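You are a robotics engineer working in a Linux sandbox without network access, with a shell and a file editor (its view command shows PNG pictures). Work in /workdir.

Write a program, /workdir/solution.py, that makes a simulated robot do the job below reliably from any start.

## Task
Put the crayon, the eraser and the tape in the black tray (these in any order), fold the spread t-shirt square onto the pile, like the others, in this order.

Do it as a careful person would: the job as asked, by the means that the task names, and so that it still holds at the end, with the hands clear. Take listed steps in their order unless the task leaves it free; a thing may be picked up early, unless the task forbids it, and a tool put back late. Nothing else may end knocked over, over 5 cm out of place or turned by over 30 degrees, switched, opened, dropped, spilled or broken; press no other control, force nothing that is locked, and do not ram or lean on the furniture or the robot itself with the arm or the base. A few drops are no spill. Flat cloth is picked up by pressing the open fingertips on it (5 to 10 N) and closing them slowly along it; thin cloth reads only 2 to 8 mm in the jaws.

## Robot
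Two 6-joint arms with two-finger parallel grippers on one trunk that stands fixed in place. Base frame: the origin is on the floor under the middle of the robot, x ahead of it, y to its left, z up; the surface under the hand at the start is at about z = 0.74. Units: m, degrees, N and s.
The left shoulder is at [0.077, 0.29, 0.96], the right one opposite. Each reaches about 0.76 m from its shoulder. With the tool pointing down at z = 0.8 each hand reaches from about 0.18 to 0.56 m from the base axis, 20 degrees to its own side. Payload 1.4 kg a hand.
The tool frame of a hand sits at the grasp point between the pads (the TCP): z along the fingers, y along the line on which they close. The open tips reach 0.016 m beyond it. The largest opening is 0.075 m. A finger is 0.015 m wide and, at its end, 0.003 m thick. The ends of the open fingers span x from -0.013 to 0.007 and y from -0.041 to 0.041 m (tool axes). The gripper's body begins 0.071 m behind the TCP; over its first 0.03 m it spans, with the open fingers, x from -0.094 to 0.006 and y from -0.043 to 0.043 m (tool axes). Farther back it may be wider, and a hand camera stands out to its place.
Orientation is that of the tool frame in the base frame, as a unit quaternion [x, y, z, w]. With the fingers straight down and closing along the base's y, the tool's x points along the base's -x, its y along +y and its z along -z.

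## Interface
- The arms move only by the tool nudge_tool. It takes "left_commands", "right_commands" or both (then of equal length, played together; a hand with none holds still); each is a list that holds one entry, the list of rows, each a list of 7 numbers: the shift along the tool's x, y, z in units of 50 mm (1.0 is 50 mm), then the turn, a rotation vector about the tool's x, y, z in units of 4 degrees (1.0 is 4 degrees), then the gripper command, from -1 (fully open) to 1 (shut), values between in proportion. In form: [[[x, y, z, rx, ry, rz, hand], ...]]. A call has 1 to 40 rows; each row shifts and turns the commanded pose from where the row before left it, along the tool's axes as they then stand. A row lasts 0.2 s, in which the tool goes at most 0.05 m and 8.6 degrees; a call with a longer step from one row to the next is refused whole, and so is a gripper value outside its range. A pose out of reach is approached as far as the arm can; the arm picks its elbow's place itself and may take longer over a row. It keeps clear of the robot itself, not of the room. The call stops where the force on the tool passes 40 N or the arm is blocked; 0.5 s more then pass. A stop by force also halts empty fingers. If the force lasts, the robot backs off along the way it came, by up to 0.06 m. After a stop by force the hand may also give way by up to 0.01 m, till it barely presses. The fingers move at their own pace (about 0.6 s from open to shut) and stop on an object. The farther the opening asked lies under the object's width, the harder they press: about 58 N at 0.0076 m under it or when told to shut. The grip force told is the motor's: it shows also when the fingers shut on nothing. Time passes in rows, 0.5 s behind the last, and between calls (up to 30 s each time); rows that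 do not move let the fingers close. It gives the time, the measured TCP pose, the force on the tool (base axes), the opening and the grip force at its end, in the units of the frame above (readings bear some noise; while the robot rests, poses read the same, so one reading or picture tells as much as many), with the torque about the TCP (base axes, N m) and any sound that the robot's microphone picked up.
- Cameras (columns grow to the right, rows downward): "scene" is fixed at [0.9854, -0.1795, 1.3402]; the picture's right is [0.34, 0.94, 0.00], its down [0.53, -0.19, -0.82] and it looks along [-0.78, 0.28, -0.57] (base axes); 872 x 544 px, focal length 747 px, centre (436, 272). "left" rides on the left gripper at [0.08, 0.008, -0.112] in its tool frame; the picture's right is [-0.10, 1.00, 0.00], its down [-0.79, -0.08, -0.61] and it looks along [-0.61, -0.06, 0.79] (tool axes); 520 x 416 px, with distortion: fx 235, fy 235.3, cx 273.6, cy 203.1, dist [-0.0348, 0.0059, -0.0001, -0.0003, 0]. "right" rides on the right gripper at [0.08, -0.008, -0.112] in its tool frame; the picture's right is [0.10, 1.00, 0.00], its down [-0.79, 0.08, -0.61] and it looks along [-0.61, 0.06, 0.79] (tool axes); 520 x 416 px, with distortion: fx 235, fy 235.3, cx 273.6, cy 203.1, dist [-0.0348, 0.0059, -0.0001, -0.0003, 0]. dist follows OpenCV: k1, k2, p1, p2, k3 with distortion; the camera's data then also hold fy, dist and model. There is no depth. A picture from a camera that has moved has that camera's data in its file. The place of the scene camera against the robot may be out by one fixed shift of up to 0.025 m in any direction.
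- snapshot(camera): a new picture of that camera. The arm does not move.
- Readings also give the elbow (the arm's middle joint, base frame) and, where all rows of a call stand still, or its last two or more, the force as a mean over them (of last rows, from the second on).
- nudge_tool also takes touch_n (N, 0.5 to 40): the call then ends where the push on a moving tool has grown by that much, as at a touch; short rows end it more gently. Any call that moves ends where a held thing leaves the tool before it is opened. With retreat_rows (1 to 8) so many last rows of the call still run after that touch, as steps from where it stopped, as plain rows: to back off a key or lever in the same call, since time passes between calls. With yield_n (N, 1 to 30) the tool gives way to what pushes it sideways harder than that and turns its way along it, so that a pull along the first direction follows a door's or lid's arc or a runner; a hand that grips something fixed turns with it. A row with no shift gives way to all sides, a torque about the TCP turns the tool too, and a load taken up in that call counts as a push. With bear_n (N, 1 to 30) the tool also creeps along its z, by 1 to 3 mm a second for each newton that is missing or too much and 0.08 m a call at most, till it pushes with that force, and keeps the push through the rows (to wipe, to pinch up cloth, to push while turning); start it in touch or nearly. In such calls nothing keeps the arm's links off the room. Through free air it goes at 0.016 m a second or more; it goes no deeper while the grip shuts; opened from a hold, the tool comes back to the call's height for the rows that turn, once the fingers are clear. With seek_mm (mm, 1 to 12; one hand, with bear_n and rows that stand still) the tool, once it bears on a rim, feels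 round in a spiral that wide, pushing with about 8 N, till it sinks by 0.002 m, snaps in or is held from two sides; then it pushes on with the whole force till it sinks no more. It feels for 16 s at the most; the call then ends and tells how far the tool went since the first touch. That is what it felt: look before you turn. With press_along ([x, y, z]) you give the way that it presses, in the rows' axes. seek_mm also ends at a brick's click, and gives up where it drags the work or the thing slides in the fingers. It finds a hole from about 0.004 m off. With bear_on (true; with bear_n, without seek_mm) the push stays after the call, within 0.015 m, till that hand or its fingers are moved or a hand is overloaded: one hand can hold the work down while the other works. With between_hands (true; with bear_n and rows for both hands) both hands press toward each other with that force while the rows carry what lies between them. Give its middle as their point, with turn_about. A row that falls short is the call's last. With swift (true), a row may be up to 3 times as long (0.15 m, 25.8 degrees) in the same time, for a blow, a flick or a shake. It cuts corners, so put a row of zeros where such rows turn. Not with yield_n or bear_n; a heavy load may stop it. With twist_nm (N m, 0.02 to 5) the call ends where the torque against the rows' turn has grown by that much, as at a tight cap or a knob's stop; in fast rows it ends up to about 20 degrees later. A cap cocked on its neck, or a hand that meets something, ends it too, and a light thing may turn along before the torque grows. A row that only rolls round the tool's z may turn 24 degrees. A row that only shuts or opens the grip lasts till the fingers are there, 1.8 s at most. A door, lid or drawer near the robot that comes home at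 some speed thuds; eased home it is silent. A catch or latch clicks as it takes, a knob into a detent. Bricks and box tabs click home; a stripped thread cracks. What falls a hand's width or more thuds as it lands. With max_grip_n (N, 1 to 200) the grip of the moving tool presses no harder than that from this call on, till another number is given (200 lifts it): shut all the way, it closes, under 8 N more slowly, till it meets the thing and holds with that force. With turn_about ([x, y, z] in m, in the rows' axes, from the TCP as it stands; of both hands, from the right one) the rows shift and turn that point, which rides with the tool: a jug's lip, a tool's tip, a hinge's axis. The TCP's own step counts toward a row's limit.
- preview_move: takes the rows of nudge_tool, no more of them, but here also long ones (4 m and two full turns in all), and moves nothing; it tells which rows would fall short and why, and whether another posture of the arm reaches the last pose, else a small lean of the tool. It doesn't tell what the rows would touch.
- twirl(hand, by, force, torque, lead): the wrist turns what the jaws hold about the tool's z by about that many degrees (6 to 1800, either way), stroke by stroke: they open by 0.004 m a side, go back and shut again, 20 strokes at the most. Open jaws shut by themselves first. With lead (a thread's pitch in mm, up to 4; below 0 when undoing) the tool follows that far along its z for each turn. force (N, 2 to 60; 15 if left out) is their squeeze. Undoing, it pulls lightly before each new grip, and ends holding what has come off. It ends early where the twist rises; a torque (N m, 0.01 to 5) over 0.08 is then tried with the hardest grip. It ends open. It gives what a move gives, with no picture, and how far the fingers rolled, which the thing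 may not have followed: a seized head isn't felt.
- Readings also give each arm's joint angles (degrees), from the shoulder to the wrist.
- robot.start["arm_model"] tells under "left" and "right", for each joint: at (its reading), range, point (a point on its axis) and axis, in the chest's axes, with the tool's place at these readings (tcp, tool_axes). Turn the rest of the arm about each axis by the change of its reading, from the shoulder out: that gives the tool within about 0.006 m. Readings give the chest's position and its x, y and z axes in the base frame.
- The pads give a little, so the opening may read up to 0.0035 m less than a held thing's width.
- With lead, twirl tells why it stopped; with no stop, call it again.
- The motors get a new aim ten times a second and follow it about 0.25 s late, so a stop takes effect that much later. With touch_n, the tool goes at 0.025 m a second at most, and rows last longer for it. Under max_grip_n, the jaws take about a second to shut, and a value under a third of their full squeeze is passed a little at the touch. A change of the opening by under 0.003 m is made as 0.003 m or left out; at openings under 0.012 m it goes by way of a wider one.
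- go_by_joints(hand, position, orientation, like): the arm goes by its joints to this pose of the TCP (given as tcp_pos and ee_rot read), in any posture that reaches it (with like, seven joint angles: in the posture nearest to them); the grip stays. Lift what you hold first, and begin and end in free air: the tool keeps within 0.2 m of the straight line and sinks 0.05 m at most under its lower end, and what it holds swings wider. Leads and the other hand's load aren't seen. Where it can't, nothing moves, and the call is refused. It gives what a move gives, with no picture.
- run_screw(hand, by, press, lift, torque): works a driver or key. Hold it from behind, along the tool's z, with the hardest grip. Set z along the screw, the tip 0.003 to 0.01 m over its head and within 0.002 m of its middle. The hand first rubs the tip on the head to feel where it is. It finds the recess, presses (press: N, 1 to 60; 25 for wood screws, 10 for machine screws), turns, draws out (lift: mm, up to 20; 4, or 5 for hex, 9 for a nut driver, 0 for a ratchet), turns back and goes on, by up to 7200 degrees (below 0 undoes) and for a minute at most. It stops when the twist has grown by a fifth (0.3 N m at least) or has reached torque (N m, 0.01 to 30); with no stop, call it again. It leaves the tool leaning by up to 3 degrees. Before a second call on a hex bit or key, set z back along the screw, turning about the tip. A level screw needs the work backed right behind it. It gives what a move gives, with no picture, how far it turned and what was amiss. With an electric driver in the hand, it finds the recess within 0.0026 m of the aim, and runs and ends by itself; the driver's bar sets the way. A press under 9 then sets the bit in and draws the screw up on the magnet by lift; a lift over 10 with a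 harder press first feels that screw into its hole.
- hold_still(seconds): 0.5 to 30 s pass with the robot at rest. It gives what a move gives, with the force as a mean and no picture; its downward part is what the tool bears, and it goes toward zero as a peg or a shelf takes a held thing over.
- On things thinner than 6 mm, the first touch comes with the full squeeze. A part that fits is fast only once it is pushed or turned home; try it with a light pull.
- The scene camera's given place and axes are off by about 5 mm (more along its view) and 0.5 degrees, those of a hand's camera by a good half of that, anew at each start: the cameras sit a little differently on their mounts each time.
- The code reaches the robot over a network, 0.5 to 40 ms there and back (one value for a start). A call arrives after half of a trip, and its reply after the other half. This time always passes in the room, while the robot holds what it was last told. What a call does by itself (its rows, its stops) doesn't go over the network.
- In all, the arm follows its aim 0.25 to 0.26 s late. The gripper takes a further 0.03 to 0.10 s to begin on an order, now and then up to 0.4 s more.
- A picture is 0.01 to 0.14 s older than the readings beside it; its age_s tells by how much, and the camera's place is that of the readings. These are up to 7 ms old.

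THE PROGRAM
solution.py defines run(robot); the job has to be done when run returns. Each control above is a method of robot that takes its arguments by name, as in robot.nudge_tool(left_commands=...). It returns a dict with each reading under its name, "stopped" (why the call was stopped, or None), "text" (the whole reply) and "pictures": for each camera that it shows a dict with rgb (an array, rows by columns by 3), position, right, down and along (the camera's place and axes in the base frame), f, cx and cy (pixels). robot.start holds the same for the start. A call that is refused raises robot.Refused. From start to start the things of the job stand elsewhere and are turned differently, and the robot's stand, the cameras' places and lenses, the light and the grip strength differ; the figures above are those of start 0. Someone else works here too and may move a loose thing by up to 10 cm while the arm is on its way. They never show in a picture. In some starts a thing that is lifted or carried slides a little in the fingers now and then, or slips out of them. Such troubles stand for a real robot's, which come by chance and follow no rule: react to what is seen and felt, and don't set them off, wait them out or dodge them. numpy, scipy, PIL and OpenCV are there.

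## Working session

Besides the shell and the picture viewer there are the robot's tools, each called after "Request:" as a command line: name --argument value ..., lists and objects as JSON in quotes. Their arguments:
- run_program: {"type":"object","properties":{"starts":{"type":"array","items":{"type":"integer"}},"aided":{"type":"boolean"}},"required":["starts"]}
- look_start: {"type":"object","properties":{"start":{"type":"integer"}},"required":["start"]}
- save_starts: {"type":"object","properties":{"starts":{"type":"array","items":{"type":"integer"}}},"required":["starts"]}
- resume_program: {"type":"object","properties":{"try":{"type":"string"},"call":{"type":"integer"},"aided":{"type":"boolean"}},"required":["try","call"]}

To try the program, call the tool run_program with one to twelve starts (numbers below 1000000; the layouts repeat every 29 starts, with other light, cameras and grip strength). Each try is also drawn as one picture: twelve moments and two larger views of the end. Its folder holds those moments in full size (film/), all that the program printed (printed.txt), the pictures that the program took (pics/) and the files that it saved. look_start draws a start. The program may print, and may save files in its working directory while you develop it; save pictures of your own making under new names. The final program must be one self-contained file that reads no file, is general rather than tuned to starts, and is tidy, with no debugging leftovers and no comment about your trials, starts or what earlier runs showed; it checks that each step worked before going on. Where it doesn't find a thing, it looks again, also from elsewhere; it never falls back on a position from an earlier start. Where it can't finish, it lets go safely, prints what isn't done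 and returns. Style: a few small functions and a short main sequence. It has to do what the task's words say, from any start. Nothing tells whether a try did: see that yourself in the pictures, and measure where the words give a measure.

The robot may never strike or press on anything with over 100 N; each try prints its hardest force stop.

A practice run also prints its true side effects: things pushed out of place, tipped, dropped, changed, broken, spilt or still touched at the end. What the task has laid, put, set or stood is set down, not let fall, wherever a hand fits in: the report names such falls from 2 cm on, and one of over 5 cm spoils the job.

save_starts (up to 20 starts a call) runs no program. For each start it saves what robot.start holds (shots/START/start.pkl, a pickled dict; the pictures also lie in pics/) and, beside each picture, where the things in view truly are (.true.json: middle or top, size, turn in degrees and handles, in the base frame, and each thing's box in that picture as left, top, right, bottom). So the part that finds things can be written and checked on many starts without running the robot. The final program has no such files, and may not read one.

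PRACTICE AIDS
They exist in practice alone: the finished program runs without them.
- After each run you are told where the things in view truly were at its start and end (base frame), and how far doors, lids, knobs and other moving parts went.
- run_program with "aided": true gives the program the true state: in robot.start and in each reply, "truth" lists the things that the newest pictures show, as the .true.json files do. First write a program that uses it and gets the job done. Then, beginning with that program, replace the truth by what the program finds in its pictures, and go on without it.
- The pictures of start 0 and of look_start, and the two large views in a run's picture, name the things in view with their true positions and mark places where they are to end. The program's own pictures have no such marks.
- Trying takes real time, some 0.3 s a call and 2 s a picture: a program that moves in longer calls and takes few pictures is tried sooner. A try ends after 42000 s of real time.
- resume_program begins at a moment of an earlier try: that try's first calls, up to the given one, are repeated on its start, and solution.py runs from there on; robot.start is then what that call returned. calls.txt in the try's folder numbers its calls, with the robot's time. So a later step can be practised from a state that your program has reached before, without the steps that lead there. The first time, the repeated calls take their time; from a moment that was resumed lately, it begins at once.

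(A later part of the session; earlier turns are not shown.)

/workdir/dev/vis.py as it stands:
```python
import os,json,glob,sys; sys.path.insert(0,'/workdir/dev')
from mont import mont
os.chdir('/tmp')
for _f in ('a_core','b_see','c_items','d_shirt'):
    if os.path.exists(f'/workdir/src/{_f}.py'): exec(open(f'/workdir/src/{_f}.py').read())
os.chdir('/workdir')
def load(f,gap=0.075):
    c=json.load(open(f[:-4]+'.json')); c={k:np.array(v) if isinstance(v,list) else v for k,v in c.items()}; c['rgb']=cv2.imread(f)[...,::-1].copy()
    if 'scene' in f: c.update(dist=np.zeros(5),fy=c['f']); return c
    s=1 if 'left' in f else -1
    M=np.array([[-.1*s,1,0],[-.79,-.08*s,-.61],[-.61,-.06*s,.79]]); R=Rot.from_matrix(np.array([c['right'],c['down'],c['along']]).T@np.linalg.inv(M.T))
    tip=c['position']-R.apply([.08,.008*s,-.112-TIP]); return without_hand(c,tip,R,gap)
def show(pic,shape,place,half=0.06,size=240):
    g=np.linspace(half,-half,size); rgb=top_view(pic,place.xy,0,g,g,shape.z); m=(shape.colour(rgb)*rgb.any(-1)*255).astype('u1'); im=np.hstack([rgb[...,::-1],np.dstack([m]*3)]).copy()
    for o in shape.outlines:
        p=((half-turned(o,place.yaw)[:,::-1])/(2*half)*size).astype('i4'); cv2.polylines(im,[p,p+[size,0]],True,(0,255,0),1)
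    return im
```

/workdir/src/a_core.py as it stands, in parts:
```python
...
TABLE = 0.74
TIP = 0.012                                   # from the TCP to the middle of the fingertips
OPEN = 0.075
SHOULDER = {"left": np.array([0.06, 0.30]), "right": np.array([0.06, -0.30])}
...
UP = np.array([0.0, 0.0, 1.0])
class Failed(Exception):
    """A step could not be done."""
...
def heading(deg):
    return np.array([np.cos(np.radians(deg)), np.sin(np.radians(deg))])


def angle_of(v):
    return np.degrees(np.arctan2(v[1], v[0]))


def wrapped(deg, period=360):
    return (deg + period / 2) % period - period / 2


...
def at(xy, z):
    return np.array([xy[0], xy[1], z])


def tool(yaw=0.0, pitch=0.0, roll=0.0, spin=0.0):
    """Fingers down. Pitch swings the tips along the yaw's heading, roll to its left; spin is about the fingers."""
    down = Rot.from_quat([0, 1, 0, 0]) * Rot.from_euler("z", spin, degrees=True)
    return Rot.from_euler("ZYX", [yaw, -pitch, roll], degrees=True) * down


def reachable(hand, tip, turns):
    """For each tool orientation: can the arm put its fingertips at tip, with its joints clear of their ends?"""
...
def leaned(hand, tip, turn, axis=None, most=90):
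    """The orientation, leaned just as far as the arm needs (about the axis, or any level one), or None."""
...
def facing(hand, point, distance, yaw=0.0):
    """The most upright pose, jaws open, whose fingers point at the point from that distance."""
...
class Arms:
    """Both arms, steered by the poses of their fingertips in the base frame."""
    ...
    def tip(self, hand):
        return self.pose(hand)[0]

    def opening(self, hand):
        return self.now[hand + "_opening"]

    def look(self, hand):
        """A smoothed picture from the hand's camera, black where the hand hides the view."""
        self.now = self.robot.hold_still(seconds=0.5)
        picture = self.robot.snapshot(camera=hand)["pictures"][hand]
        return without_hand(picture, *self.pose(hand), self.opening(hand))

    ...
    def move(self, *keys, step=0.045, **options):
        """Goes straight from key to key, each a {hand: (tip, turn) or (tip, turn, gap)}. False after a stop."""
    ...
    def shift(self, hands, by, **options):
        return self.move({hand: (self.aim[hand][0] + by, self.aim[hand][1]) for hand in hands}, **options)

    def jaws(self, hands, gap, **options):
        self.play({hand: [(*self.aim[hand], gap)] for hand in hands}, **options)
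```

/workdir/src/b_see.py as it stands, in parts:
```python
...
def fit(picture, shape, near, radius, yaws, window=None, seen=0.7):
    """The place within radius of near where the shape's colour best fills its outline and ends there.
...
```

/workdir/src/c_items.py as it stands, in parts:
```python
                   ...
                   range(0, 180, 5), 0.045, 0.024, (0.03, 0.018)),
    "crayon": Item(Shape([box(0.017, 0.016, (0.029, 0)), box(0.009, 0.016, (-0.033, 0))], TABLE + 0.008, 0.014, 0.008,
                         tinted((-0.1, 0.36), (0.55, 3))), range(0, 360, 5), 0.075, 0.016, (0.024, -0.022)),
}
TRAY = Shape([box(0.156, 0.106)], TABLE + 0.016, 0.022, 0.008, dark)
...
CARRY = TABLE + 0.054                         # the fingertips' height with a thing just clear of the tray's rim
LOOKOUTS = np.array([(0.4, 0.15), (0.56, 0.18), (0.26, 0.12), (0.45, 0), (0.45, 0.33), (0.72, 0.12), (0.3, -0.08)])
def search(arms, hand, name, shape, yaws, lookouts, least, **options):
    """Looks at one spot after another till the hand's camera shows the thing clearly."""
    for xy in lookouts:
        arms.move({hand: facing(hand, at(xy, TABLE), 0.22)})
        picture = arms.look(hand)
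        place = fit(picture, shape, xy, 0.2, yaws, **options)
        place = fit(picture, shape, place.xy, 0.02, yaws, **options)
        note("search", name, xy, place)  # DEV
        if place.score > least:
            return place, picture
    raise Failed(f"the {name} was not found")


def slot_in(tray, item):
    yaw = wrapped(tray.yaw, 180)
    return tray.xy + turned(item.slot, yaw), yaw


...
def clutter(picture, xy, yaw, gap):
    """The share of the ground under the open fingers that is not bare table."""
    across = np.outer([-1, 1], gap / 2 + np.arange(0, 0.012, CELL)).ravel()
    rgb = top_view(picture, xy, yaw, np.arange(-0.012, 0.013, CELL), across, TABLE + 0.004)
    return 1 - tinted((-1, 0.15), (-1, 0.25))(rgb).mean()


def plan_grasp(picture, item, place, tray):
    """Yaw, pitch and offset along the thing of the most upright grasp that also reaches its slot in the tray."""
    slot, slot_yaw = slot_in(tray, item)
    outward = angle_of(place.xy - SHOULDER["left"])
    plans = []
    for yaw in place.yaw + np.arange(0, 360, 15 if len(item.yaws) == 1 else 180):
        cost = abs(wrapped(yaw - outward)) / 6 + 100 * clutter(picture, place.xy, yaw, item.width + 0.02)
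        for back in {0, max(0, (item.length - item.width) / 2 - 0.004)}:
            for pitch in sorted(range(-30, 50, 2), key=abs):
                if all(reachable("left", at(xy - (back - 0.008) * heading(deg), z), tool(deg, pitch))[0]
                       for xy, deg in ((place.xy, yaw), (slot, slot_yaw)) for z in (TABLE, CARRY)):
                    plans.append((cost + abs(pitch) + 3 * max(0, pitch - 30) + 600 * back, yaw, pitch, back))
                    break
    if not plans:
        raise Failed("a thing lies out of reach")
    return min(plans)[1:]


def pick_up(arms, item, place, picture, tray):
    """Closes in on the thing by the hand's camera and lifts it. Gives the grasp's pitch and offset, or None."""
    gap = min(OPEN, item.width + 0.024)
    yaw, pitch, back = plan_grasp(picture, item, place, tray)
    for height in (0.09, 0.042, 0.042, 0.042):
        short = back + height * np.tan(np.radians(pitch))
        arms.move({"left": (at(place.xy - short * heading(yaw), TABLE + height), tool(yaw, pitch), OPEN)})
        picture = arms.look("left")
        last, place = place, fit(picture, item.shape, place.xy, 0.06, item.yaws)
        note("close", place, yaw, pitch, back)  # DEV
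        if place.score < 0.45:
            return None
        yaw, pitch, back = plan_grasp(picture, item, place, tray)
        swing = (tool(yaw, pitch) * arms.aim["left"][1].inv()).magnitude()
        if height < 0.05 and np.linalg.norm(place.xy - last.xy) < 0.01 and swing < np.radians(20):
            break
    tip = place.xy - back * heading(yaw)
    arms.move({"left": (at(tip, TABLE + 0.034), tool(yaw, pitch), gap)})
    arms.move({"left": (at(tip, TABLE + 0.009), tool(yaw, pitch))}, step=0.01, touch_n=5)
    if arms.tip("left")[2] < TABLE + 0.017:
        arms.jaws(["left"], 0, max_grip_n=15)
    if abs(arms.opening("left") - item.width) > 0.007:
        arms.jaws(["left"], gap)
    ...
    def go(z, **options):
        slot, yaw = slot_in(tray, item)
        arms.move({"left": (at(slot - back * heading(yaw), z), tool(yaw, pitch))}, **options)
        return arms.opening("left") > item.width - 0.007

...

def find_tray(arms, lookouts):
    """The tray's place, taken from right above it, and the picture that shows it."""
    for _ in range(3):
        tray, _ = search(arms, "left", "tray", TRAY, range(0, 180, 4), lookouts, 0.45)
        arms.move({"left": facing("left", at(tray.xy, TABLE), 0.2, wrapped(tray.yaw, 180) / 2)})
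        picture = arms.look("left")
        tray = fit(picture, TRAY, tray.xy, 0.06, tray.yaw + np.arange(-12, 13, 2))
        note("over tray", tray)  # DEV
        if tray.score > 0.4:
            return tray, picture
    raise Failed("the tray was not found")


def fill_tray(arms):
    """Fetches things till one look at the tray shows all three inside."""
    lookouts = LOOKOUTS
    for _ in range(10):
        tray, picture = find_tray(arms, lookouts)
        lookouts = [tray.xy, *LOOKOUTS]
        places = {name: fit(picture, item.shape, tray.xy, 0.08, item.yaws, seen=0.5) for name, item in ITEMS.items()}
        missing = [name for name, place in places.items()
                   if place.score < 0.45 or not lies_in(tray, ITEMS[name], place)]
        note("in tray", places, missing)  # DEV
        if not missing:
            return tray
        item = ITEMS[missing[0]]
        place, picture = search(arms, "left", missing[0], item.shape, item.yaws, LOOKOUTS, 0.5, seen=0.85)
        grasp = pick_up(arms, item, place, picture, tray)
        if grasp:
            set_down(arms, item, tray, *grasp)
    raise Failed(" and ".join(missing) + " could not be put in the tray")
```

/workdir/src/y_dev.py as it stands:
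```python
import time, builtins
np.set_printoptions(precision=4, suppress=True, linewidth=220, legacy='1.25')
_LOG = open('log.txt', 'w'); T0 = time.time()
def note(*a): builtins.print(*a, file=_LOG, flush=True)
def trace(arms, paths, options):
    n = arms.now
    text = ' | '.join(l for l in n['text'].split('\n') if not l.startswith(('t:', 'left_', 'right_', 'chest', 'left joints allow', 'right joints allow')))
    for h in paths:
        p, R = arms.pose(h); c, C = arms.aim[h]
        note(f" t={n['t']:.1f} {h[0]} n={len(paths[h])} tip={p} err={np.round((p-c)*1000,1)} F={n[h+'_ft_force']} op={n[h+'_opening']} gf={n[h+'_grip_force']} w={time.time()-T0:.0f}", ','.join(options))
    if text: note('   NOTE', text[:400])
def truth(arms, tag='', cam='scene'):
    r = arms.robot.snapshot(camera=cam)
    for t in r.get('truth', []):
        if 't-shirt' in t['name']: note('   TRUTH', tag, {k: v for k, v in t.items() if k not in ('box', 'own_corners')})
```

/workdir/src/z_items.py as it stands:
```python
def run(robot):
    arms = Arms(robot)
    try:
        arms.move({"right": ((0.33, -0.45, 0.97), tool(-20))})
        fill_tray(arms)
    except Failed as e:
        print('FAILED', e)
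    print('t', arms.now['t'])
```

```bash
cd /workdir; echo == 25; grep -A14 -m1 "^search eraser" runs/013_start25/log.txt | cut -c1-170; grep -A16 -m2 "^tray" runs/013_start25/log.txt | tail -17| cut -c1-170; echo == 2; grep -A14 -m1 "^search crayon" runs/013_start2/log.txt | cut -c1-170; echo == 1;  grep -A16 -m1 "search crayon.*score=0\.[5-9]" runs/013_start1/log.txt | cut -c1-190; echo == 18; tail -12 runs/013_start18/log.txt | cut -c1-170
```

```text
== 25
search eraser [0.4  0.15] Place(xy=array([0.38 , 0.112]), yaw=30.0, score=0.8852744437754154)
 t=51.5 l n=5 tip=[0.3495 0.0968 0.8304] err=[-2.1  1.1  0.4] F=[0.6, 1.3, 0.2] op=0.075 gf=0.0 w=184 
close Place(xy=array([0.376, 0.11 ]), yaw=30.0, score=0.8329238534850698) 30.0 20 0
 t=53.6 l n=2 tip=[0.3606 0.1045 0.7833] err=[-2.2  2.1  1.3] F=[-0.5, -0.3, 2.9] op=0.075 gf=0.1 w=191 
close Place(xy=array([0.374, 0.11 ]), yaw=30.0, score=0.8370145105918249) 30.0 20 0
 t=56.0 l n=1 tip=[0.3721 0.1123 0.7745] err=[-1.9  2.3  0.5] F=[1.1, -0.5, -1.0] op=0.0573 gf=0.0 w=199 
 t=57.6 l n=3 tip=[0.3726 0.112  0.7507] err=[-1.4  2.   1.7] F=[0.4, 0.1, 1.2] op=0.0483 gf=0.0 w=203 touch_n
 t=59.9 l n=1 tip=[0.372  0.1116 0.7491] err=[-2.   1.6  0.1] F=[0.2, 0.2, 2.7] op=0.0222 gf=13.2 w=210 max_grip_n
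 t=60.9 l n=2 tip=[0.3716 0.1114 0.7917] err=[-2.4  1.4 -2.3] F=[0.7, -1.2, -1.9] op=0.0222 gf=14.1 w=214 
 t=63.2 l n=9 tip=[0.6084 0.2331 0.7949] err=[-0.4  1.4  0.9] F=[-7.8, 0.4, -0.2] op=0.0222 gf=12.7 w=224 
tray Place(xy=array([0.588, 0.22 ]), yaw=144.0, score=0.4062653729833813)
 t=65.2 l n=1 tip=[0.623  0.2181 0.7951] err=[0.1 1.2 1.1] F=[-8.2, 0.9, -0.6] op=0.0222 gf=12.8 w=235 
tray Place(xy=array([0.6 , 0.21]), yaw=144.0, score=0.3762287448679087)
 t=67.1 l n=1 tip=[0.6321 0.2085 0.7899] err=[-2.7  1.6 -4.1] F=[7.2, 0.0, -1.9] op=0.0222 gf=13.6 w=244 
tray Place(xy=array([0.58, 0.23]), yaw=146.0, score=0.3295808103867247)
tray Place(xy=array([0.57 , 0.232]), yaw=144.0, score=0.5280972421169281)
 t=28.8 l n=1 tip=[0.5418 0.2617 0.7902] err=[-0.5 -0.3  0.2] F=[-4.8, 0.6, -0.6] op=0.0462 gf=11.4 w=103 
 t=30.0 l n=6 tip=[0.5432 0.2615 0.785 ] err=[ 0.9 -0.5 37. ] F=[-4.5, 1.1, -0.4] op=0.0462 gf=11.8 w=107 touch_n
   NOTE stopped in row 3 (left hand): the force on the tool changed by as much as was asked; the commanded pose now lies on the row's line, as far along as the tool got
 t=30.8 l n=1 tip=[0.541  0.2618 0.791 ] err=[-1.3 -0.2 -3. ] F=[3.4, -0.3, -1.6] op=0.0462 gf=10.8 w=110 
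tray Place(xy=array([0.57 , 0.234]), yaw=144.0, score=0.5358159002463023)
 t=32.7 l n=1 tip=[0.5407 0.2636 0.7898] err=[-1.6 -0.4 -0.2] F=[3.2, -0.2, -0.2] op=0.0462 gf=11.7 w=119 
 t=33.9 l n=6 tip=[0.5408 0.2635 0.7836] err=[-1.5 -0.5 35.6] F=[-1.4, 0.5, -0.3] op=0.0462 gf=11.5 w=124 touch_n
   NOTE stopped in row 2 (left hand): the force on the tool changed by as much as was asked; the commanded pose now lies on the row's line, as far along as the tool got
 t=34.6 l n=1 tip=[0.5425 0.2635 0.7929] err=[ 0.2 -0.5 -1.1] F=[0.2, -0.2, -2.9] op=0.0462 gf=11.9 w=128 
tray Place(xy=array([0.57 , 0.234]), yaw=144.0, score=0.5063890516757965)
 t=36.5 l n=1 tip=[0.5423 0.2636 0.7909] err=[-0.1 -0.4  0.9] F=[5.2, -0.8, -0.6] op=0.0462 gf=11.3 w=135 
 t=37.7 l n=6 tip=[0.5427 0.264  0.787 ] err=[ 0.4  0.  39. ] F=[-3.5, 0.4, -1.1] op=0.0462 gf=11.1 w=139 touch_n
   NOTE stopped in row 2 (left hand): the force on the tool changed by as much as was asked; the commanded pose now lies on the row's line, as far along as the tool got
 t=39.1 l n=5 tip=[0.5437 0.2633 0.7778] err=[ 1.  -0.7 29.8] F=[-6.2, 0.1, -0.1] op=0.0462 gf=11.2 w=144 touch_n
   NOTE stopped in row 3 (left hand): the force on the tool changed by as much as was asked; the commanded pose now lies on the row's line, as far along as the tool got
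 t=40.3 l n=1 tip=[0.544  0.2631 0.7781] err=[ 0.2 -0.2  0.3] F=[0.6, -1.0, 0.0] op=0.0552 gf=0.1 w=149 
== 2
search crayon [0.4  0.15] Place(xy=array([0.392, 0.254]), yaw=295.0, score=0.6717216072138399)
 t=88.1 l n=9 tip=[0.3695 0.3046 0.8312] err=[ 1.3 -0.4  1.2] F=[-1.6, 0.0, 0.3] op=0.0749 gf=0.0 w=314 
close Place(xy=array([0.39, 0.25]), yaw=290.0, score=0.4328157605549019) 295.0 32 0
 t=91.3 l n=8 tip=[0.5468 0.2374 0.9508] err=[-1.2 -0.6  1.6] F=[-6.6, 1.3, -2.6] op=0.0749 gf=0.1 w=323 
search tray [0.616 0.238] Place(xy=array([0.614, 0.238]), yaw=28.0, score=0.590291440486908)
 t=93.6 l n=2 tip=[0.5532 0.2217 0.932 ] err=[-0.9 -1.3  1.8] F=[-7.9, 1.8, -2.5] op=0.0749 gf=0.1 w=330 
over tray Place(xy=array([0.616, 0.238]), yaw=30.0, score=0.5706755333741506)
in tray {'tape': Place(xy=array([0.58 , 0.228]), yaw=0.0, score=0.8484705292378601), 'eraser': Place(xy=array([0.638, 0.274]), yaw=35.0, score=0.8690095019567933), 'crayo
 t=96.2 l n=4 tip=[0.4019 0.1488 0.9576] err=[ 1.9 -1.2 -2.4] F=[6.1, -1.3, 2.0] op=0.0749 gf=0.0 w=338 
search crayon [0.4  0.15] Place(xy=array([0.392, 0.254]), yaw=295.0, score=0.692306852761656)
 t=99.8 l n=9 tip=[0.368  0.3045 0.8321] err=[-0.2 -0.5  2.1] F=[-2.8, -0.7, 1.1] op=0.0749 gf=0.1 w=347 
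close Place(xy=array([0.39 , 0.252]), yaw=290.0, score=0.42971407304499676) 295.0 32 0
 t=103.0 l n=8 tip=[0.5476 0.2367 0.9511] err=[-0.4 -1.3  1.9] F=[-7.6, 1.9, -4.1] op=0.0749 gf=0.0 w=356 
search tray [0.616 0.238] Place(xy=array([0.614, 0.238]), yaw=28.0, score=0.5909110605716705)
 t=105.4 l n=2 tip=[0.5534 0.2223 0.9326] err=[-0.6 -0.7  2.4] F=[-7.1, 2.0, -1.4] op=0.0749 gf=0.0 w=364 
== 1
search crayon [0.26 0.12] Place(xy=array([0.186, 0.068]), yaw=260.0, score=0.7354925929103047)
 t=80.5 l n=13 tip=[0.2033 0.0778 0.8638] err=[17.3  9.8 33.8] F=[1.5, 0.3, 6.0] op=0.0746 gf=0.0 w=290 
   NOTE left hand out of reach, approached as far as the arm can: row 11 (row 11: the arm would meet the robot's body; short by 0.012 m and 8.0 degrees)
 t=81.2 l n=3 tip=[0.2033 0.0778 0.8638] err=[17.3  9.8 33.8] F=[1.1, -1.0, 5.2] op=0.0744 gf=0.1 w=291 
   NOTE left hand out of reach, approached as far as the arm can: row 1 (row 1: the arm would meet the robot's body; short by 0.013 m and 8.0 degrees)
 t=82.0 l n=3 tip=[0.2033 0.0778 0.8637] err=[17.3  9.8 33.7] F=[1.8, -0.1, 5.2] op=0.0744 gf=0.1 w=293 
   NOTE left hand out of reach, approached as far as the arm can: row 1 (row 1: the arm would meet the robot's body; short by 0.013 m and 8.0 degrees)
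 t=82.7 l n=3 tip=[0.2033 0.0778 0.8637] err=[17.3  9.8 33.7] F=[1.0, 0.2, 5.1] op=0.0744 gf=0.0 w=296 
   NOTE left hand out of reach, approached as far as the arm can: row 1 (row 1: the arm would meet the robot's body; short by 0.014 m and 8.0 degrees)
close Place(xy=array([0.194, 0.068]), yaw=260.0, score=0.6046789120597144) 260.0 0 0
 t=84.5 l n=3 tip=[0.2033 0.0778 0.8637] err=[ 9.3  9.8 81.7] F=[0.2, -0.1, 4.9] op=0.0744 gf=0.1 w=302 
   NOTE left hand out of reach, approached as far as the arm can: row 1 (row 1: the arm would meet the robot's body; short by 0.027 m and 8.0 degrees)
 t=85.2 l n=3 tip=[0.2033 0.0778 0.8637] err=[ 9.3  9.8 81.7] F=[0.8, 0.1, 5.4] op=0.0744 gf=0.0 w=304 
   NOTE left hand out of reach, approached as far as the arm can: row 1 (row 1: the arm would meet the robot's body; short by 0.029 m and 8.0 degrees)
 t=85.9 l n=3 tip=[0.2033 0.0778 0.8637] err=[ 9.3  9.8 81.7] F=[1.7, -1.2, 6.2] op=0.0744 gf=0.1 w=306 
   NOTE left hand out of reach, approached as far as the arm can: row 1 (row 1: the arm would meet the robot's body; short by 0.028 m and 8.0 degrees)
 t=86.6 l n=3 tip=[0.2033 0.0778 0.8637] err=[ 9.3  9.8 81.7] F=[1.2, 0.7, 5.7] op=0.0744 gf=0.0 w=308 
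== 18
 t=77.3 l n=4 tip=[0.3996 0.1502 0.9586] err=[-0.4  0.2 -1.4] F=[5.9, -2.3, 0.2] op=0.0749 gf=0.1 w=284 
search crayon [0.4  0.15] Place(xy=array([0.4 , 0.15]), yaw=0, score=0)
 t=80.0 l n=3 tip=[0.5151 0.1776 0.9522] err=[ 0.8 -2.4 -3. ] F=[-1.5, -0.2, -2.5] op=0.0749 gf=0.1 w=292 
search crayon [0.56 0.18] Place(xy=array([0.752, 0.148]), yaw=350.0, score=0.4895397489890456)
 t=83.1 l n=6 tip=[0.26   0.1164 0.9631] err=[-0.  -3.6  3.1] F=[3.1, -0.8, 0.8] op=0.0749 gf=0.1 w=302 
search crayon [0.26 0.12] Place(xy=array([0.26, 0.12]), yaw=0, score=0)
 t=86.0 l n=5 tip=[ 0.4058 -0.0015  0.9567] err=[ 1.5 -1.5  1.5] F=[-5.1, 4.3, -0.9] op=0.0749 gf=0.2 w=310 
search crayon [0.45 0.  ] Place(xy=array([0.45, 0.  ]), yaw=0, score=0)
 t=89.4 l n=8 tip=[0.4382 0.3299 0.9638] err=[-0.3 -0.1  4.1] F=[-0.1, -1.0, -0.9] op=0.0749 gf=0.1 w=320 
search crayon [0.45 0.33] Place(xy=array([0.45, 0.33]), yaw=0, score=0)
 t=92.5 l n=6 tip=[0.6024 0.1259 0.9285] err=[2.2 5.9 4. ] F=[-6.4, 4.0, -1.4] op=0.0749 gf=0.1 w=328 
search crayon [0.72 0.12] Place(xy=array([0.75 , 0.144]), yaw=350.0, score=0.5154972858726978)
```

```bash
cd /workdir; cat > src/z_beam.py <<'E'
def ok(arms, hand, tip, turn):
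    t0, R0 = arms.aim[hand]; rows = []
    for p, R in ((np.array([0.33, tip[1], 0.88]), turn), (np.array(tip), turn)):
        sh = R0.inv().apply(p - t0 - TIP * (R.apply(UP) - R0.apply(UP)))
        rows.append([*(sh / .05).tolist(), *((R0.inv() * R).as_rotvec(degrees=True) / 4).tolist(), 0]); t0, R0 = p, R
    t = arms.robot.preview_move(**{hand + '_commands': [rows]})['text']
    m = re.search(r'row 2: ([^;]*); short', t)
    return m.group(1) if m else None
def minx(arms, hand, y, z, turn):
    lo, hi, why = 0.13, 0.29, None
    for _ in range(5):
        m = (lo + hi) / 2; r = ok(arms, hand, [m, y, z], turn)
        if r: lo, why = m, r
        else: hi = m
    return round(hi, 3), (why or '')[-12:]
def run(robot):
    arms = Arms(robot)
    arms.move({"right": ((0.4, -0.6, 0.97), tool(-40))})
    for a in [(0,0,0),(0,-15,0),(-50,0,0),(-98,0,0),(-98,0,-12),(-98,0,-24),(-98,20,0),(-98,20,-15)]:
        note('L', a, [minx(arms, 'left', y, z, tool(*a)) for y, z in ((.06,.748),(.06,.79),(.06,.83),(.17,.748))])
    for a in [(-5,-8,-30),(-5,-8,-50),(-5,-16,-30),(-5,-16,-50),(-5,-24,-35),(-5,-12,-15)]:
        note('Z', a, [minx(arms, 'left', y, z, tool(*a)) for y, z in ((.05,.758),(0,.8),(-.06,.86))])
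    for r in (0, 15, 30):
        note('LL', r, [minx(arms, 'left', y, z, tool(0, r, -38, 90)) for y, z in ((-.23,.8),(-.23,.83))])
    arms.move({"left": ((0.35, 0.3, 0.95), tool(0))})
    for r in (0, 15, 30):
        note('RR', r, [minx(arms, 'right', y, z, tool(0, r, 20, 90)) for y, z in ((-.38,.8),(-.38,.83))])
E
cat src/a_core.py src/b_see.py src/c_items.py src/y_dev.py src/z_beam.py > solution.py
```

```text
(no output)
```

Request:
run_program --starts '[1]' --aided true

```text
start 1: the program ran to its end; ended at 5 s after 312 calls; force stops 0; side effects: none; picture: runs/014_start1/film.png
truly, at the start (base frame, m): crayon middle [0.198, 0.061, 0.748], turned -98.0 degrees; black tray top [0.484, 0.238, 0.744], turned -89.0 degrees; eraser middle [0.331, 0.209, 0.748], turned 115.0 degrees; tape middle [0.434, 0.126, 0.749], turned -74.0 degrees; orange t-shirt middle [0.454, -0.17, 0.742], its own corners (two of the hem, then the upper outer ends) [[0.194, 0.012, 0.742], [0.194, -0.352, 0.743], [0.581, -0.445, 0.743], [0.581, 0.104, 0.743]], the middle of its top edge [0.678, -0.17, 0.742], 100% lying open; tray middle [0.484, 0.238, 0.754], turned -89.0 degrees
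truly, at the end (base frame, m): crayon middle [0.198, 0.061, 0.748], turned -98.0 degrees; black tray top [0.484, 0.238, 0.744], turned -89.0 degrees; eraser middle [0.331, 0.209, 0.748], turned 115.0 degrees; tape middle [0.434, 0.126, 0.749], turned -74.0 degrees; orange t-shirt middle [0.454, -0.17, 0.742], its own corners (two of the hem, then the upper outer ends) [[0.194, 0.012, 0.742], [0.194, -0.352, 0.743], [0.581, -0.445, 0.743], [0.581, 0.104, 0.743]], the middle of its top edge [0.678, -0.17, 0.742], 100% lying open; folded orange t-shirt middle [0.332, -0.486, 0.771], turned -89.0 degrees; tray middle [0.484, 0.238, 0.754], turned -89.0 degrees; folded orange t-shirt middle [0.329, -0.483, 0.75], turned -91.0 degrees
```

```bash
cd /workdir; grep -v "^ t=" runs/014_start1/log.txt
```

```text
L (0, 0, 0) [(0.17, "robot's body"), (0.17, "robot's body"), (0.17, "robot's body"), (0.17, "robot's body")]
L (0, -15, 0) [(0.16, "robot's body"), (0.17, "robot's body"), (0.17, "robot's body"), (0.16, "robot's body")]
L (-50, 0, 0) [(0.215, "robot's body"), (0.22, "robot's body"), (0.205, "robot's body"), (0.215, "robot's body")]
L (-98, 0, 0) [(0.24, "robot's body"), (0.24, "robot's body"), (0.215, "robot's body"), (0.24, "robot's body")]
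L (-98, 0, -12) [(0.225, "robot's body"), (0.22, "robot's body"), (0.21, "robot's body"), (0.225, "robot's body")]
L (-98, 0, -24) [(0.135, ''), (0.135, ''), (0.135, ''), (0.21, "robot's body")]
L (-98, 20, 0) [(0.235, "robot's body"), (0.225, "robot's body"), (0.21, "robot's body"), (0.235, "robot's body")]
L (-98, 20, -15) [(0.215, "robot's body"), (0.21, "robot's body"), (0.205, "robot's body"), (0.215, "robot's body")]
Z (-5, -8, -30) [(0.17, "robot's body"), (0.17, "robot's body"), (0.17, "robot's body")]
Z (-5, -8, -50) [(0.245, "robot's body"), (0.17, "robot's body"), (0.175, "robot's body")]
Z (-5, -16, -30) [(0.165, "robot's body"), (0.17, "robot's body"), (0.175, "robot's body")]
Z (-5, -16, -50) [(0.23, "robot's body"), (0.165, "robot's body"), (0.175, "robot's body")]
Z (-5, -24, -35) [(0.16, "robot's body"), (0.17, "robot's body"), (0.18, "robot's body")]
Z (-5, -12, -15) [(0.165, "robot's body"), (0.175, "robot's body"), (0.17, "robot's body")]
LL 0 [(0.23, "robot's body"), (0.215, "robot's body")]
LL 15 [(0.245, "robot's body"), (0.235, "robot's body")]
LL 30 [(0.27, "robot's body"), (0.255, "robot's body")]
RR 0 [(0.225, "robot's body"), (0.215, "robot's body")]
RR 15 [(0.245, "robot's body"), (0.23, "robot's body")]
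RR 30 [(0.26, "robot's body"), (0.255, "robot's body")]
```

```bash
cd /workdir
python3 - <<'E'
def sub(f,a,b,n=1):
    s=open(f).read(); assert a in s,(f,a); open(f,'w').write(s.replace(a,b) if n==0 else s.replace(a,b,n))
A,B,C='src/a_core.py','src/b_see.py','src/c_items.py'
sub(A,'''    def jaws(self''','''    def lower(self, hand, z):
        """Goes down to that height or onto what is there, and tells how far above it the tips are."""
        goal = (at(self.aim[hand][0], z), self.aim[hand][1])
        for _ in range(5):
            before = self.tip(hand)[2]
            if self.move({hand: goal}, step=0.01, touch_n=8) or not z + 0.005 < self.tip(hand)[2] < before - 0.004:
                break
        return self.tip(hand)[2] - z

    def jaws(self''')
sub(C,'TABLE + 0.008, 0.014, 0.008,\n','TABLE + 0.009, 0.007, 0.008,\n')
s=open(C).read()
i,j=s.index('def plan_grasp'),s.index('def find_tray')
s=s[:i]+'''def plan_grasp(picture, item, place, tray):
    """The most upright grasp that also reaches the thing's slot in the tray, or None."""
    slot, slot_yaw = slot_in(tray, item)
    outward = angle_of(place.xy - SHOULDER["left"])
    plans = []
    for yaw in place.yaw + np.arange(0, 360, 15 if len(item.yaws) == 1 else 180):
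        if place.xy[0] < BEAM + 0.1 * abs(heading(yaw)[1]):
            continue
        cost = abs(wrapped(yaw - outward)) / 6 + 100 * clutter(picture, place.xy, yaw, item.width + 0.02)
        for back in {0, max(0, (item.length - item.width) / 2 - 0.004)}:
            for pitch in sorted(range(-30, 44, 2), key=abs):
                if all(reachable("left", at(xy - (back - 0.004) * heading(deg), z), tool(deg, pitch))[0]
                       for xy, deg in ((place.xy, yaw), (slot, slot_yaw)) for z in (TABLE + 0.008, CARRY)):
                    plans.append((cost + abs(pitch) + 3 * max(0, pitch - 30) + 600 * back, Grasp(yaw, pitch, back)))
                    break
    return min(plans)[1] if plans else None


def rake(arms, xy):
    """Puts the shut fingertips on a thing that cannot be gripped where it lies, and slides it to easier reach."""
    way = angle_of(LOOKOUTS[0] - xy)
    turn = leaned("left", at(xy, TABLE + 0.012), tool()) or tool()
    arms.move({"left": (at(xy, TABLE + 0.04), turn, 0)})
    arms.lower("left", TABLE + 0.016)
    arms.shift(["left"], at(0.06 * heading(way), 0), step=0.008, bear_n=3, press_along=turn.inv().apply(-UP).tolist())
    arms.move({"left": (arms.tip("left") + 0.05 * UP, turn)})


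def pick_up(arms, item, place, tray):
    """Closes in on the thing by the hand's camera and lifts it. Gives the grasp, or None if the hand is empty."""
    gap, grasp = min(OPEN, item.width + 0.024), None
    pose = facing("left", at(place.xy, TABLE + 0.008), 0.11)
    for _ in range(4):
        arms.move({"left": pose})
        picture = arms.look("left")
        last, place = place, fit(picture, item.shape, place.xy, 0.06, item.yaws)
        if place.score < 0.3:
            return None
        aimed, grasp = grasp, plan_grasp(picture, item, place, tray)
        note("close", place, grasp)  # DEV
        if grasp is None:
            return rake(arms, place.xy)
        tip, turn = place.xy - grasp.back * heading(grasp.yaw), tool(grasp.yaw, grasp.pitch)
        if aimed and np.linalg.norm(place.xy - last.xy) < 0.012 and abs(wrapped(grasp.yaw - aimed.yaw)) < 20:
            break
        pose = at(tip, TABLE + 0.012) - 0.032 * turn.apply(UP), turn, OPEN
    arms.move({"left": (at(tip, TABLE + 0.036), turn, gap)})
    if np.linalg.norm(arms.tip("left")[:2] - tip) > 0.012:
        return rake(arms, place.xy)
    if arms.lower("left", TABLE + 0.009) < 0.008:
        arms.jaws(["left"], 0, max_grip_n=15)
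    if abs(arms.opening("left") - item.width) > 0.007:
        arms.jaws(["left"], gap)
    arms.move({"left": (at(tip, CARRY), turn)}, step=0.025)
    return grasp if abs(arms.opening("left") - item.width) <= 0.007 else None


def set_down(arms, item, tray, grasp):
    """Carries the thing low to the tray, takes a last look at the rim, lowers it till it stands and lets go."""
    def carry(xy, yaw):
        arms.move({"left": (at(xy, CARRY), tool(yaw, grasp.pitch))}, step=0.03)
        return arms.opening("left") > item.width - 0.007

    for _ in range(3):
        yaw = wrapped(tray.yaw, 180)
        if not carry(tray.xy - 0.045 * heading(yaw), yaw):
            break
        seen = fit(arms.look("left"), TRAY, tray.xy, 0.12, tray.yaw + np.arange(-30, 31, 2), seen=0.4)
        note("tray", seen)  # DEV
        moved = np.linalg.norm(seen.xy - tray.xy) > 0.02
        if seen.score > 0.25:
            tray = seen
        if not moved or seen.score <= 0.25:
            slot, yaw = slot_in(tray, item)
            if not carry(slot - grasp.back * heading(yaw), yaw) or arms.lower("left", TABLE + 0.009) < 0.014:
                break
    if arms.opening("left") > item.width - 0.007:
        arms.lower("left", TABLE + 0.009)
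    arms.jaws(["left"], item.width + 0.008)
    arms.shift(["left"], 0.06 * UP, step=0.02)


'''+s[j:]
open(C,'w').write(s)
sub(C,'''        place, picture = search(arms, "left", missing[0], item.shape, item.yaws, LOOKOUTS, 0.5, seen=0.85)
        grasp = pick_up(arms, item, place, picture, tray)
        if grasp:
            set_down(arms, item, tray, *grasp)''','''        place = search(arms, "left", missing[0], item.shape, item.yaws, LOOKOUTS, 0.4, seen=0.85)
        grasp = pick_up(arms, item, place, tray)
        if grasp:
            set_down(arms, item, tray, grasp)''')
sub(C,'''        picture = arms.look(hand)
        place = fit(picture, shape, xy, 0.2''','''        picture = arms.look(hand)
        place = fit(picture, shape, xy, 0.2''')
sub(C,'            return place, picture\n    raise Failed(f"the {name}','            return place\n    raise Failed(f"the {name}')
sub(C,'tray, _ = search(','tray = search(')
sub(C,'if place.score < 0.45 or not lies_in','if place.score < 0.3 or not lies_in')
sub(C,'RING = ','Grasp = namedtuple("Grasp", "yaw pitch back")\nRING = ')
sub(A,'BOTH = ','BEAM = 0.145                                  # near the table, the hands have to stay ahead of the robot\'s beam\nBOTH = ')
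E
cat src/a_core.py src/b_see.py src/c_items.py src/y_dev.py src/z_items.py > solution.py; python3 dev/t7.py | head -4
```

```text
0 tape 0.11   13  -66 | eraser 0.79   15   -9 | crayon 0.66   15   -2 | tray 0.18   61   -3 1.2
2 tape 0.73   13   68 | eraser 0.69   14    7 | crayon 0.71    7   -3 | tray 0.10  117   33 1.0
4 tape 0.83    4   86 | eraser 0.71    2    3 | crayon 0.72    4   -3 | tray 0.16   80   87 0.9
6 tape 0.85   17  -72 | eraser 0.72   18    1 | crayon 0.53   17   -5 | tray 0.16  229  -34 0.9
```

Request:
run_program --starts '[1,18,2,25,3,19]' --aided true

```text
start 1: the program ran to its end; ended at 186 s after 199 calls; force stops 0; side effects: none; picture: runs/015_start1/film.png
truly, at the start (base frame, m): crayon middle [0.198, 0.061, 0.748], turned -98.0 degrees; black tray top [0.484, 0.238, 0.744], turned -89.0 degrees; eraser middle [0.331, 0.209, 0.748], turned 115.0 degrees; tape middle [0.434, 0.126, 0.749], turned -74.0 degrees; orange t-shirt middle [0.454, -0.17, 0.742], its own corners (two of the hem, then the upper outer ends) [[0.194, 0.012, 0.742], [0.194, -0.352, 0.743], [0.581, -0.445, 0.743], [0.581, 0.104, 0.743]], the middle of its top edge [0.678, -0.17, 0.742], 100% lying open; tray middle [0.484, 0.238, 0.754], turned -89.0 degrees
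truly, at the end (base frame, m): crayon middle [0.198, 0.061, 0.748], turned -98.0 degrees; black tray top [0.484, 0.238, 0.744], turned -89.0 degrees; eraser middle [0.516, 0.256, 0.752], turned -177.0 degrees; tape middle [0.444, 0.247, 0.753], turned -34.0 degrees; orange t-shirt middle [0.454, -0.17, 0.742], its own corners (two of the hem, then the upper outer ends) [[0.194, 0.012, 0.742], [0.194, -0.352, 0.743], [0.581, -0.445, 0.743], [0.581, 0.104, 0.743]], the middle of its top edge [0.678, -0.17, 0.742], 100% lying open; folded orange t-shirt middle [0.332, -0.486, 0.771], turned -89.0 degrees; folded orange t-shirt middle [0.329, -0.483, 0.75], turned -91.0 degrees; tray middle [0.484, 0.238, 0.754], turned -89.0 degrees
FAILED crayon could not be put in the tray
t 186.3

start 18: the program ran to its end; ended at 228 s after 218 calls; force stops 1, the hardest at 40 N; side effects: none; picture: runs/015_start18/film.png
truly, at the start (base frame, m): crayon middle [0.716, 0.148, 0.748], turned -14.0 degrees; black tray top [0.516, 0.253, 0.744], turned -113.0 degrees; eraser middle [0.419, 0.084, 0.748], turned -135.0 degrees; tape middle [0.527, 0.08, 0.749], turned -84.0 degrees; orange t-shirt middle [0.554, -0.17, 0.742], its own corners (two of the hem, then the upper outer ends) [[0.294, 0.012, 0.742], [0.294, -0.352, 0.743], [0.681, -0.445, 0.743], [0.681, 0.104, 0.743]], the middle of its top edge [0.778, -0.17, 0.742], 100% lying open; tray middle [0.516, 0.253, 0.754], turned -113.0 degrees
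truly, at the end (base frame, m): crayon middle [0.72, 0.137, 0.748], turned 0.0 degrees; black tray top [0.516, 0.253, 0.744], turned -113.0 degrees; eraser middle [0.558, 0.262, 0.752], turned 158.0 degrees; tape middle [0.486, 0.274, 0.753], turned -67.0 degrees; orange t-shirt middle [0.554, -0.17, 0.742], its own corners (two of the hem, then the upper outer ends) [[0.294, 0.012, 0.742], [0.294, -0.353, 0.743], [0.681, -0.445, 0.742], [0.681, 0.104, 0.742]], the middle of its top edge [0.778, -0.17, 0.742], 100% lying open; tray middle [0.516, 0.253, 0.754], turned -113.0 degrees; folded orange t-shirt middle [0.432, -0.486, 0.771], turned -89.0 degrees; folded orange t-shirt middle [0.429, -0.483, 0.75], turned -91.0 degrees
FAILED crayon could not be put in the tray
t 228.1

start 2: the program ran to its end; ended at 104 s after 92 calls; force stops 0; side effects: none; picture: runs/015_start2/film.png
truly, at the start (base frame, m): crayon middle [0.397, 0.247, 0.748], turned -67.0 degrees; black tray top [0.622, 0.237, 0.744], turned -59.0 degrees; eraser middle [0.427, 0.073, 0.748], turned -82.0 degrees; tape middle [0.501, 0.099, 0.749], turned -68.0 degrees; orange t-shirt middle [0.504, -0.17, 0.742], its own corners (two of the hem, then the upper outer ends) [[0.244, 0.012, 0.742], [0.244, -0.352, 0.743], [0.631, -0.445, 0.743], [0.631, 0.104, 0.743]], the middle of its top edge [0.728, -0.17, 0.742], 100% lying open; tray middle [0.622, 0.237, 0.754], turned -59.0 degrees; folded orange t-shirt middle [0.382, -0.486, 0.771], turned -89.0 degrees; folded orange t-shirt middle [0.379, -0.483, 0.75], turned -91.0 degrees
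truly, at the end (base frame, m): crayon middle [0.665, 0.237, 0.752], turned 33.0 degrees; black tray top [0.625, 0.237, 0.744], turned -59.0 degrees; eraser middle [0.64, 0.275, 0.752], turned 34.0 degrees; tape middle [0.587, 0.228, 0.753], turned -9.0 degrees; orange t-shirt middle [0.504, -0.17, 0.742], its own corners (two of the hem, then the upper outer ends) [[0.244, 0.012, 0.742], [0.244, -0.352, 0.743], [0.631, -0.445, 0.743], [0.631, 0.104, 0.743]], the middle of its top edge [0.728, -0.17, 0.742], 100% lying open; tray middle [0.625, 0.237, 0.754], turned -59.0 degrees; folded orange t-shirt middle [0.382, -0.486, 0.771], turned -89.0 degrees; folded orange t-shirt middle [0.379, -0.483, 0.75], turned -91.0 degrees
t 104.4

start 25: the program ran to its end; ended at 109 s after 97 calls; force stops 0; side effects: none; picture: runs/015_start25/film.png
truly, at the start (base frame, m): crayon middle [0.266, 0.076, 0.748], turned -107.0 degrees; black tray top [0.563, 0.236, 0.744], turned -126.0 degrees; eraser middle [0.378, 0.114, 0.748], turned -147.0 degrees; tape middle [0.484, 0.086, 0.749], turned -121.0 degrees; orange t-shirt middle [0.504, -0.17, 0.742], its own corners (two of the hem, then the upper outer ends) [[0.244, 0.012, 0.742], [0.244, -0.352, 0.743], [0.631, -0.445, 0.743], [0.631, 0.104, 0.743]], the middle of its top edge [0.728, -0.17, 0.742], 100% lying open; tray middle [0.563, 0.236, 0.754], turned -126.0 degrees; folded orange t-shirt middle [0.382, -0.486, 0.771], turned -89.0 degrees; folded orange t-shirt middle [0.379, -0.483, 0.75], turned -91.0 degrees
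truly, at the end (base frame, m): crayon middle [0.577, 0.208, 0.752], turned -30.0 degrees; black tray top [0.564, 0.236, 0.744], turned -126.0 degrees; eraser middle [0.605, 0.236, 0.752], turned 150.0 degrees; tape middle [0.539, 0.266, 0.753], turned -124.0 degrees; orange t-shirt middle [0.504, -0.17, 0.742], its own corners (two of the hem, then the upper outer ends) [[0.244, 0.012, 0.742], [0.244, -0.352, 0.743], [0.631, -0.445, 0.743], [0.631, 0.104, 0.743]], the middle of its top edge [0.728, -0.17, 0.742], 100% lying open; tray middle [0.564, 0.236, 0.754], turned -126.0 degrees; folded orange t-shirt middle [0.382, -0.486, 0.771], turned -89.0 degrees; folded orange t-shirt middle [0.379, -0.483, 0.75], turned -91.0 degrees
t 109.0

start 3: the program ran to its end; ended at 302 s after 269 calls; force stops 0; side effects: none; picture: runs/015_start3/film.png
truly, at the start (base frame, m): crayon middle [0.444, 0.253, 0.748], turned -62.0 degrees; black tray top [0.601, 0.337, 0.744], turned -87.0 degrees; eraser middle [0.284, 0.27, 0.748], turned -165.0 degrees; tape middle [0.521, 0.226, 0.749], turned -116.0 degrees; orange t-shirt middle [0.504, -0.07, 0.742], its own corners (two of the hem, then the upper outer ends) [[0.244, 0.112, 0.742], [0.244, -0.252, 0.743], [0.631, -0.345, 0.743], [0.631, 0.204, 0.743]], the middle of its top edge [0.728, -0.07, 0.742], 100% lying open; folded orange t-shirt middle [0.382, -0.386, 0.771], turned -89.0 degrees; folded orange t-shirt middle [0.379, -0.383, 0.75], turned -91.0 degrees; tray middle [0.601, 0.337, 0.754], turned -87.0 degrees
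truly, at the end (base frame, m): crayon middle [0.63, 0.325, 0.752], turned 4.0 degrees; black tray top [0.604, 0.338, 0.744], turned -87.0 degrees; eraser middle [0.637, 0.365, 0.752], turned -175.0 degrees; tape middle [0.562, 0.347, 0.753], turned -100.0 degrees; orange t-shirt middle [0.504, -0.07, 0.742], its own corners (two of the hem, then the upper outer ends) [[0.244, 0.112, 0.742], [0.244, -0.252, 0.743], [0.631, -0.345, 0.743], [0.631, 0.204, 0.743]], the middle of its top edge [0.728, -0.07, 0.742], 100% lying open; tray middle [0.604, 0.338, 0.754], turned -87.0 degrees; folded orange t-shirt middle [0.382, -0.386, 0.771], turned -89.0 degrees; folded orange t-shirt middle [0.379, -0.383, 0.75], turned -91.0 degrees
t 302.1

start 19: the program ran to its end; ended at 24 s after 22 calls; force stops 0; side effects: none; picture: runs/015_start19/film.png
truly, at the start (base frame, m): crayon middle [0.331, 0.155, 0.748], turned 166.0 degrees; black tray top [0.623, 0.246, 0.744], turned -93.0 degrees; eraser middle [0.418, 0.144, 0.748], turned -91.0 degrees; tape middle [0.485, 0.173, 0.749], turned -95.0 degrees; orange t-shirt middle [0.504, -0.12, 0.742], its own corners (two of the hem, then the upper outer ends) [[0.244, 0.062, 0.742], [0.244, -0.302, 0.743], [0.631, -0.395, 0.743], [0.631, 0.154, 0.743]], the middle of its top edge [0.728, -0.12, 0.742], 100% lying open; tray middle [0.623, 0.246, 0.754], turned -93.0 degrees
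truly, at the end (base frame, m): crayon middle [0.331, 0.155, 0.748], turned 166.0 degrees; black tray top [0.623, 0.246, 0.744], turned -93.0 degrees; eraser middle [0.418, 0.144, 0.748], turned -91.0 degrees; tape middle [0.485, 0.173, 0.749], turned -95.0 degrees; orange t-shirt middle [0.504, -0.12, 0.742], its own corners (two of the hem, then the upper outer ends) [[0.244, 0.062, 0.742], [0.244, -0.302, 0.743], [0.631, -0.395, 0.743], [0.631, 0.154, 0.743]], the middle of its top edge [0.728, -0.12, 0.742], 100% lying open; folded orange t-shirt middle [0.382, -0.436, 0.771], turned -89.0 degrees; folded orange t-shirt middle [0.379, -0.433, 0.75], turned -91.0 degrees
FAILED the tray was not found
t 24.1
```

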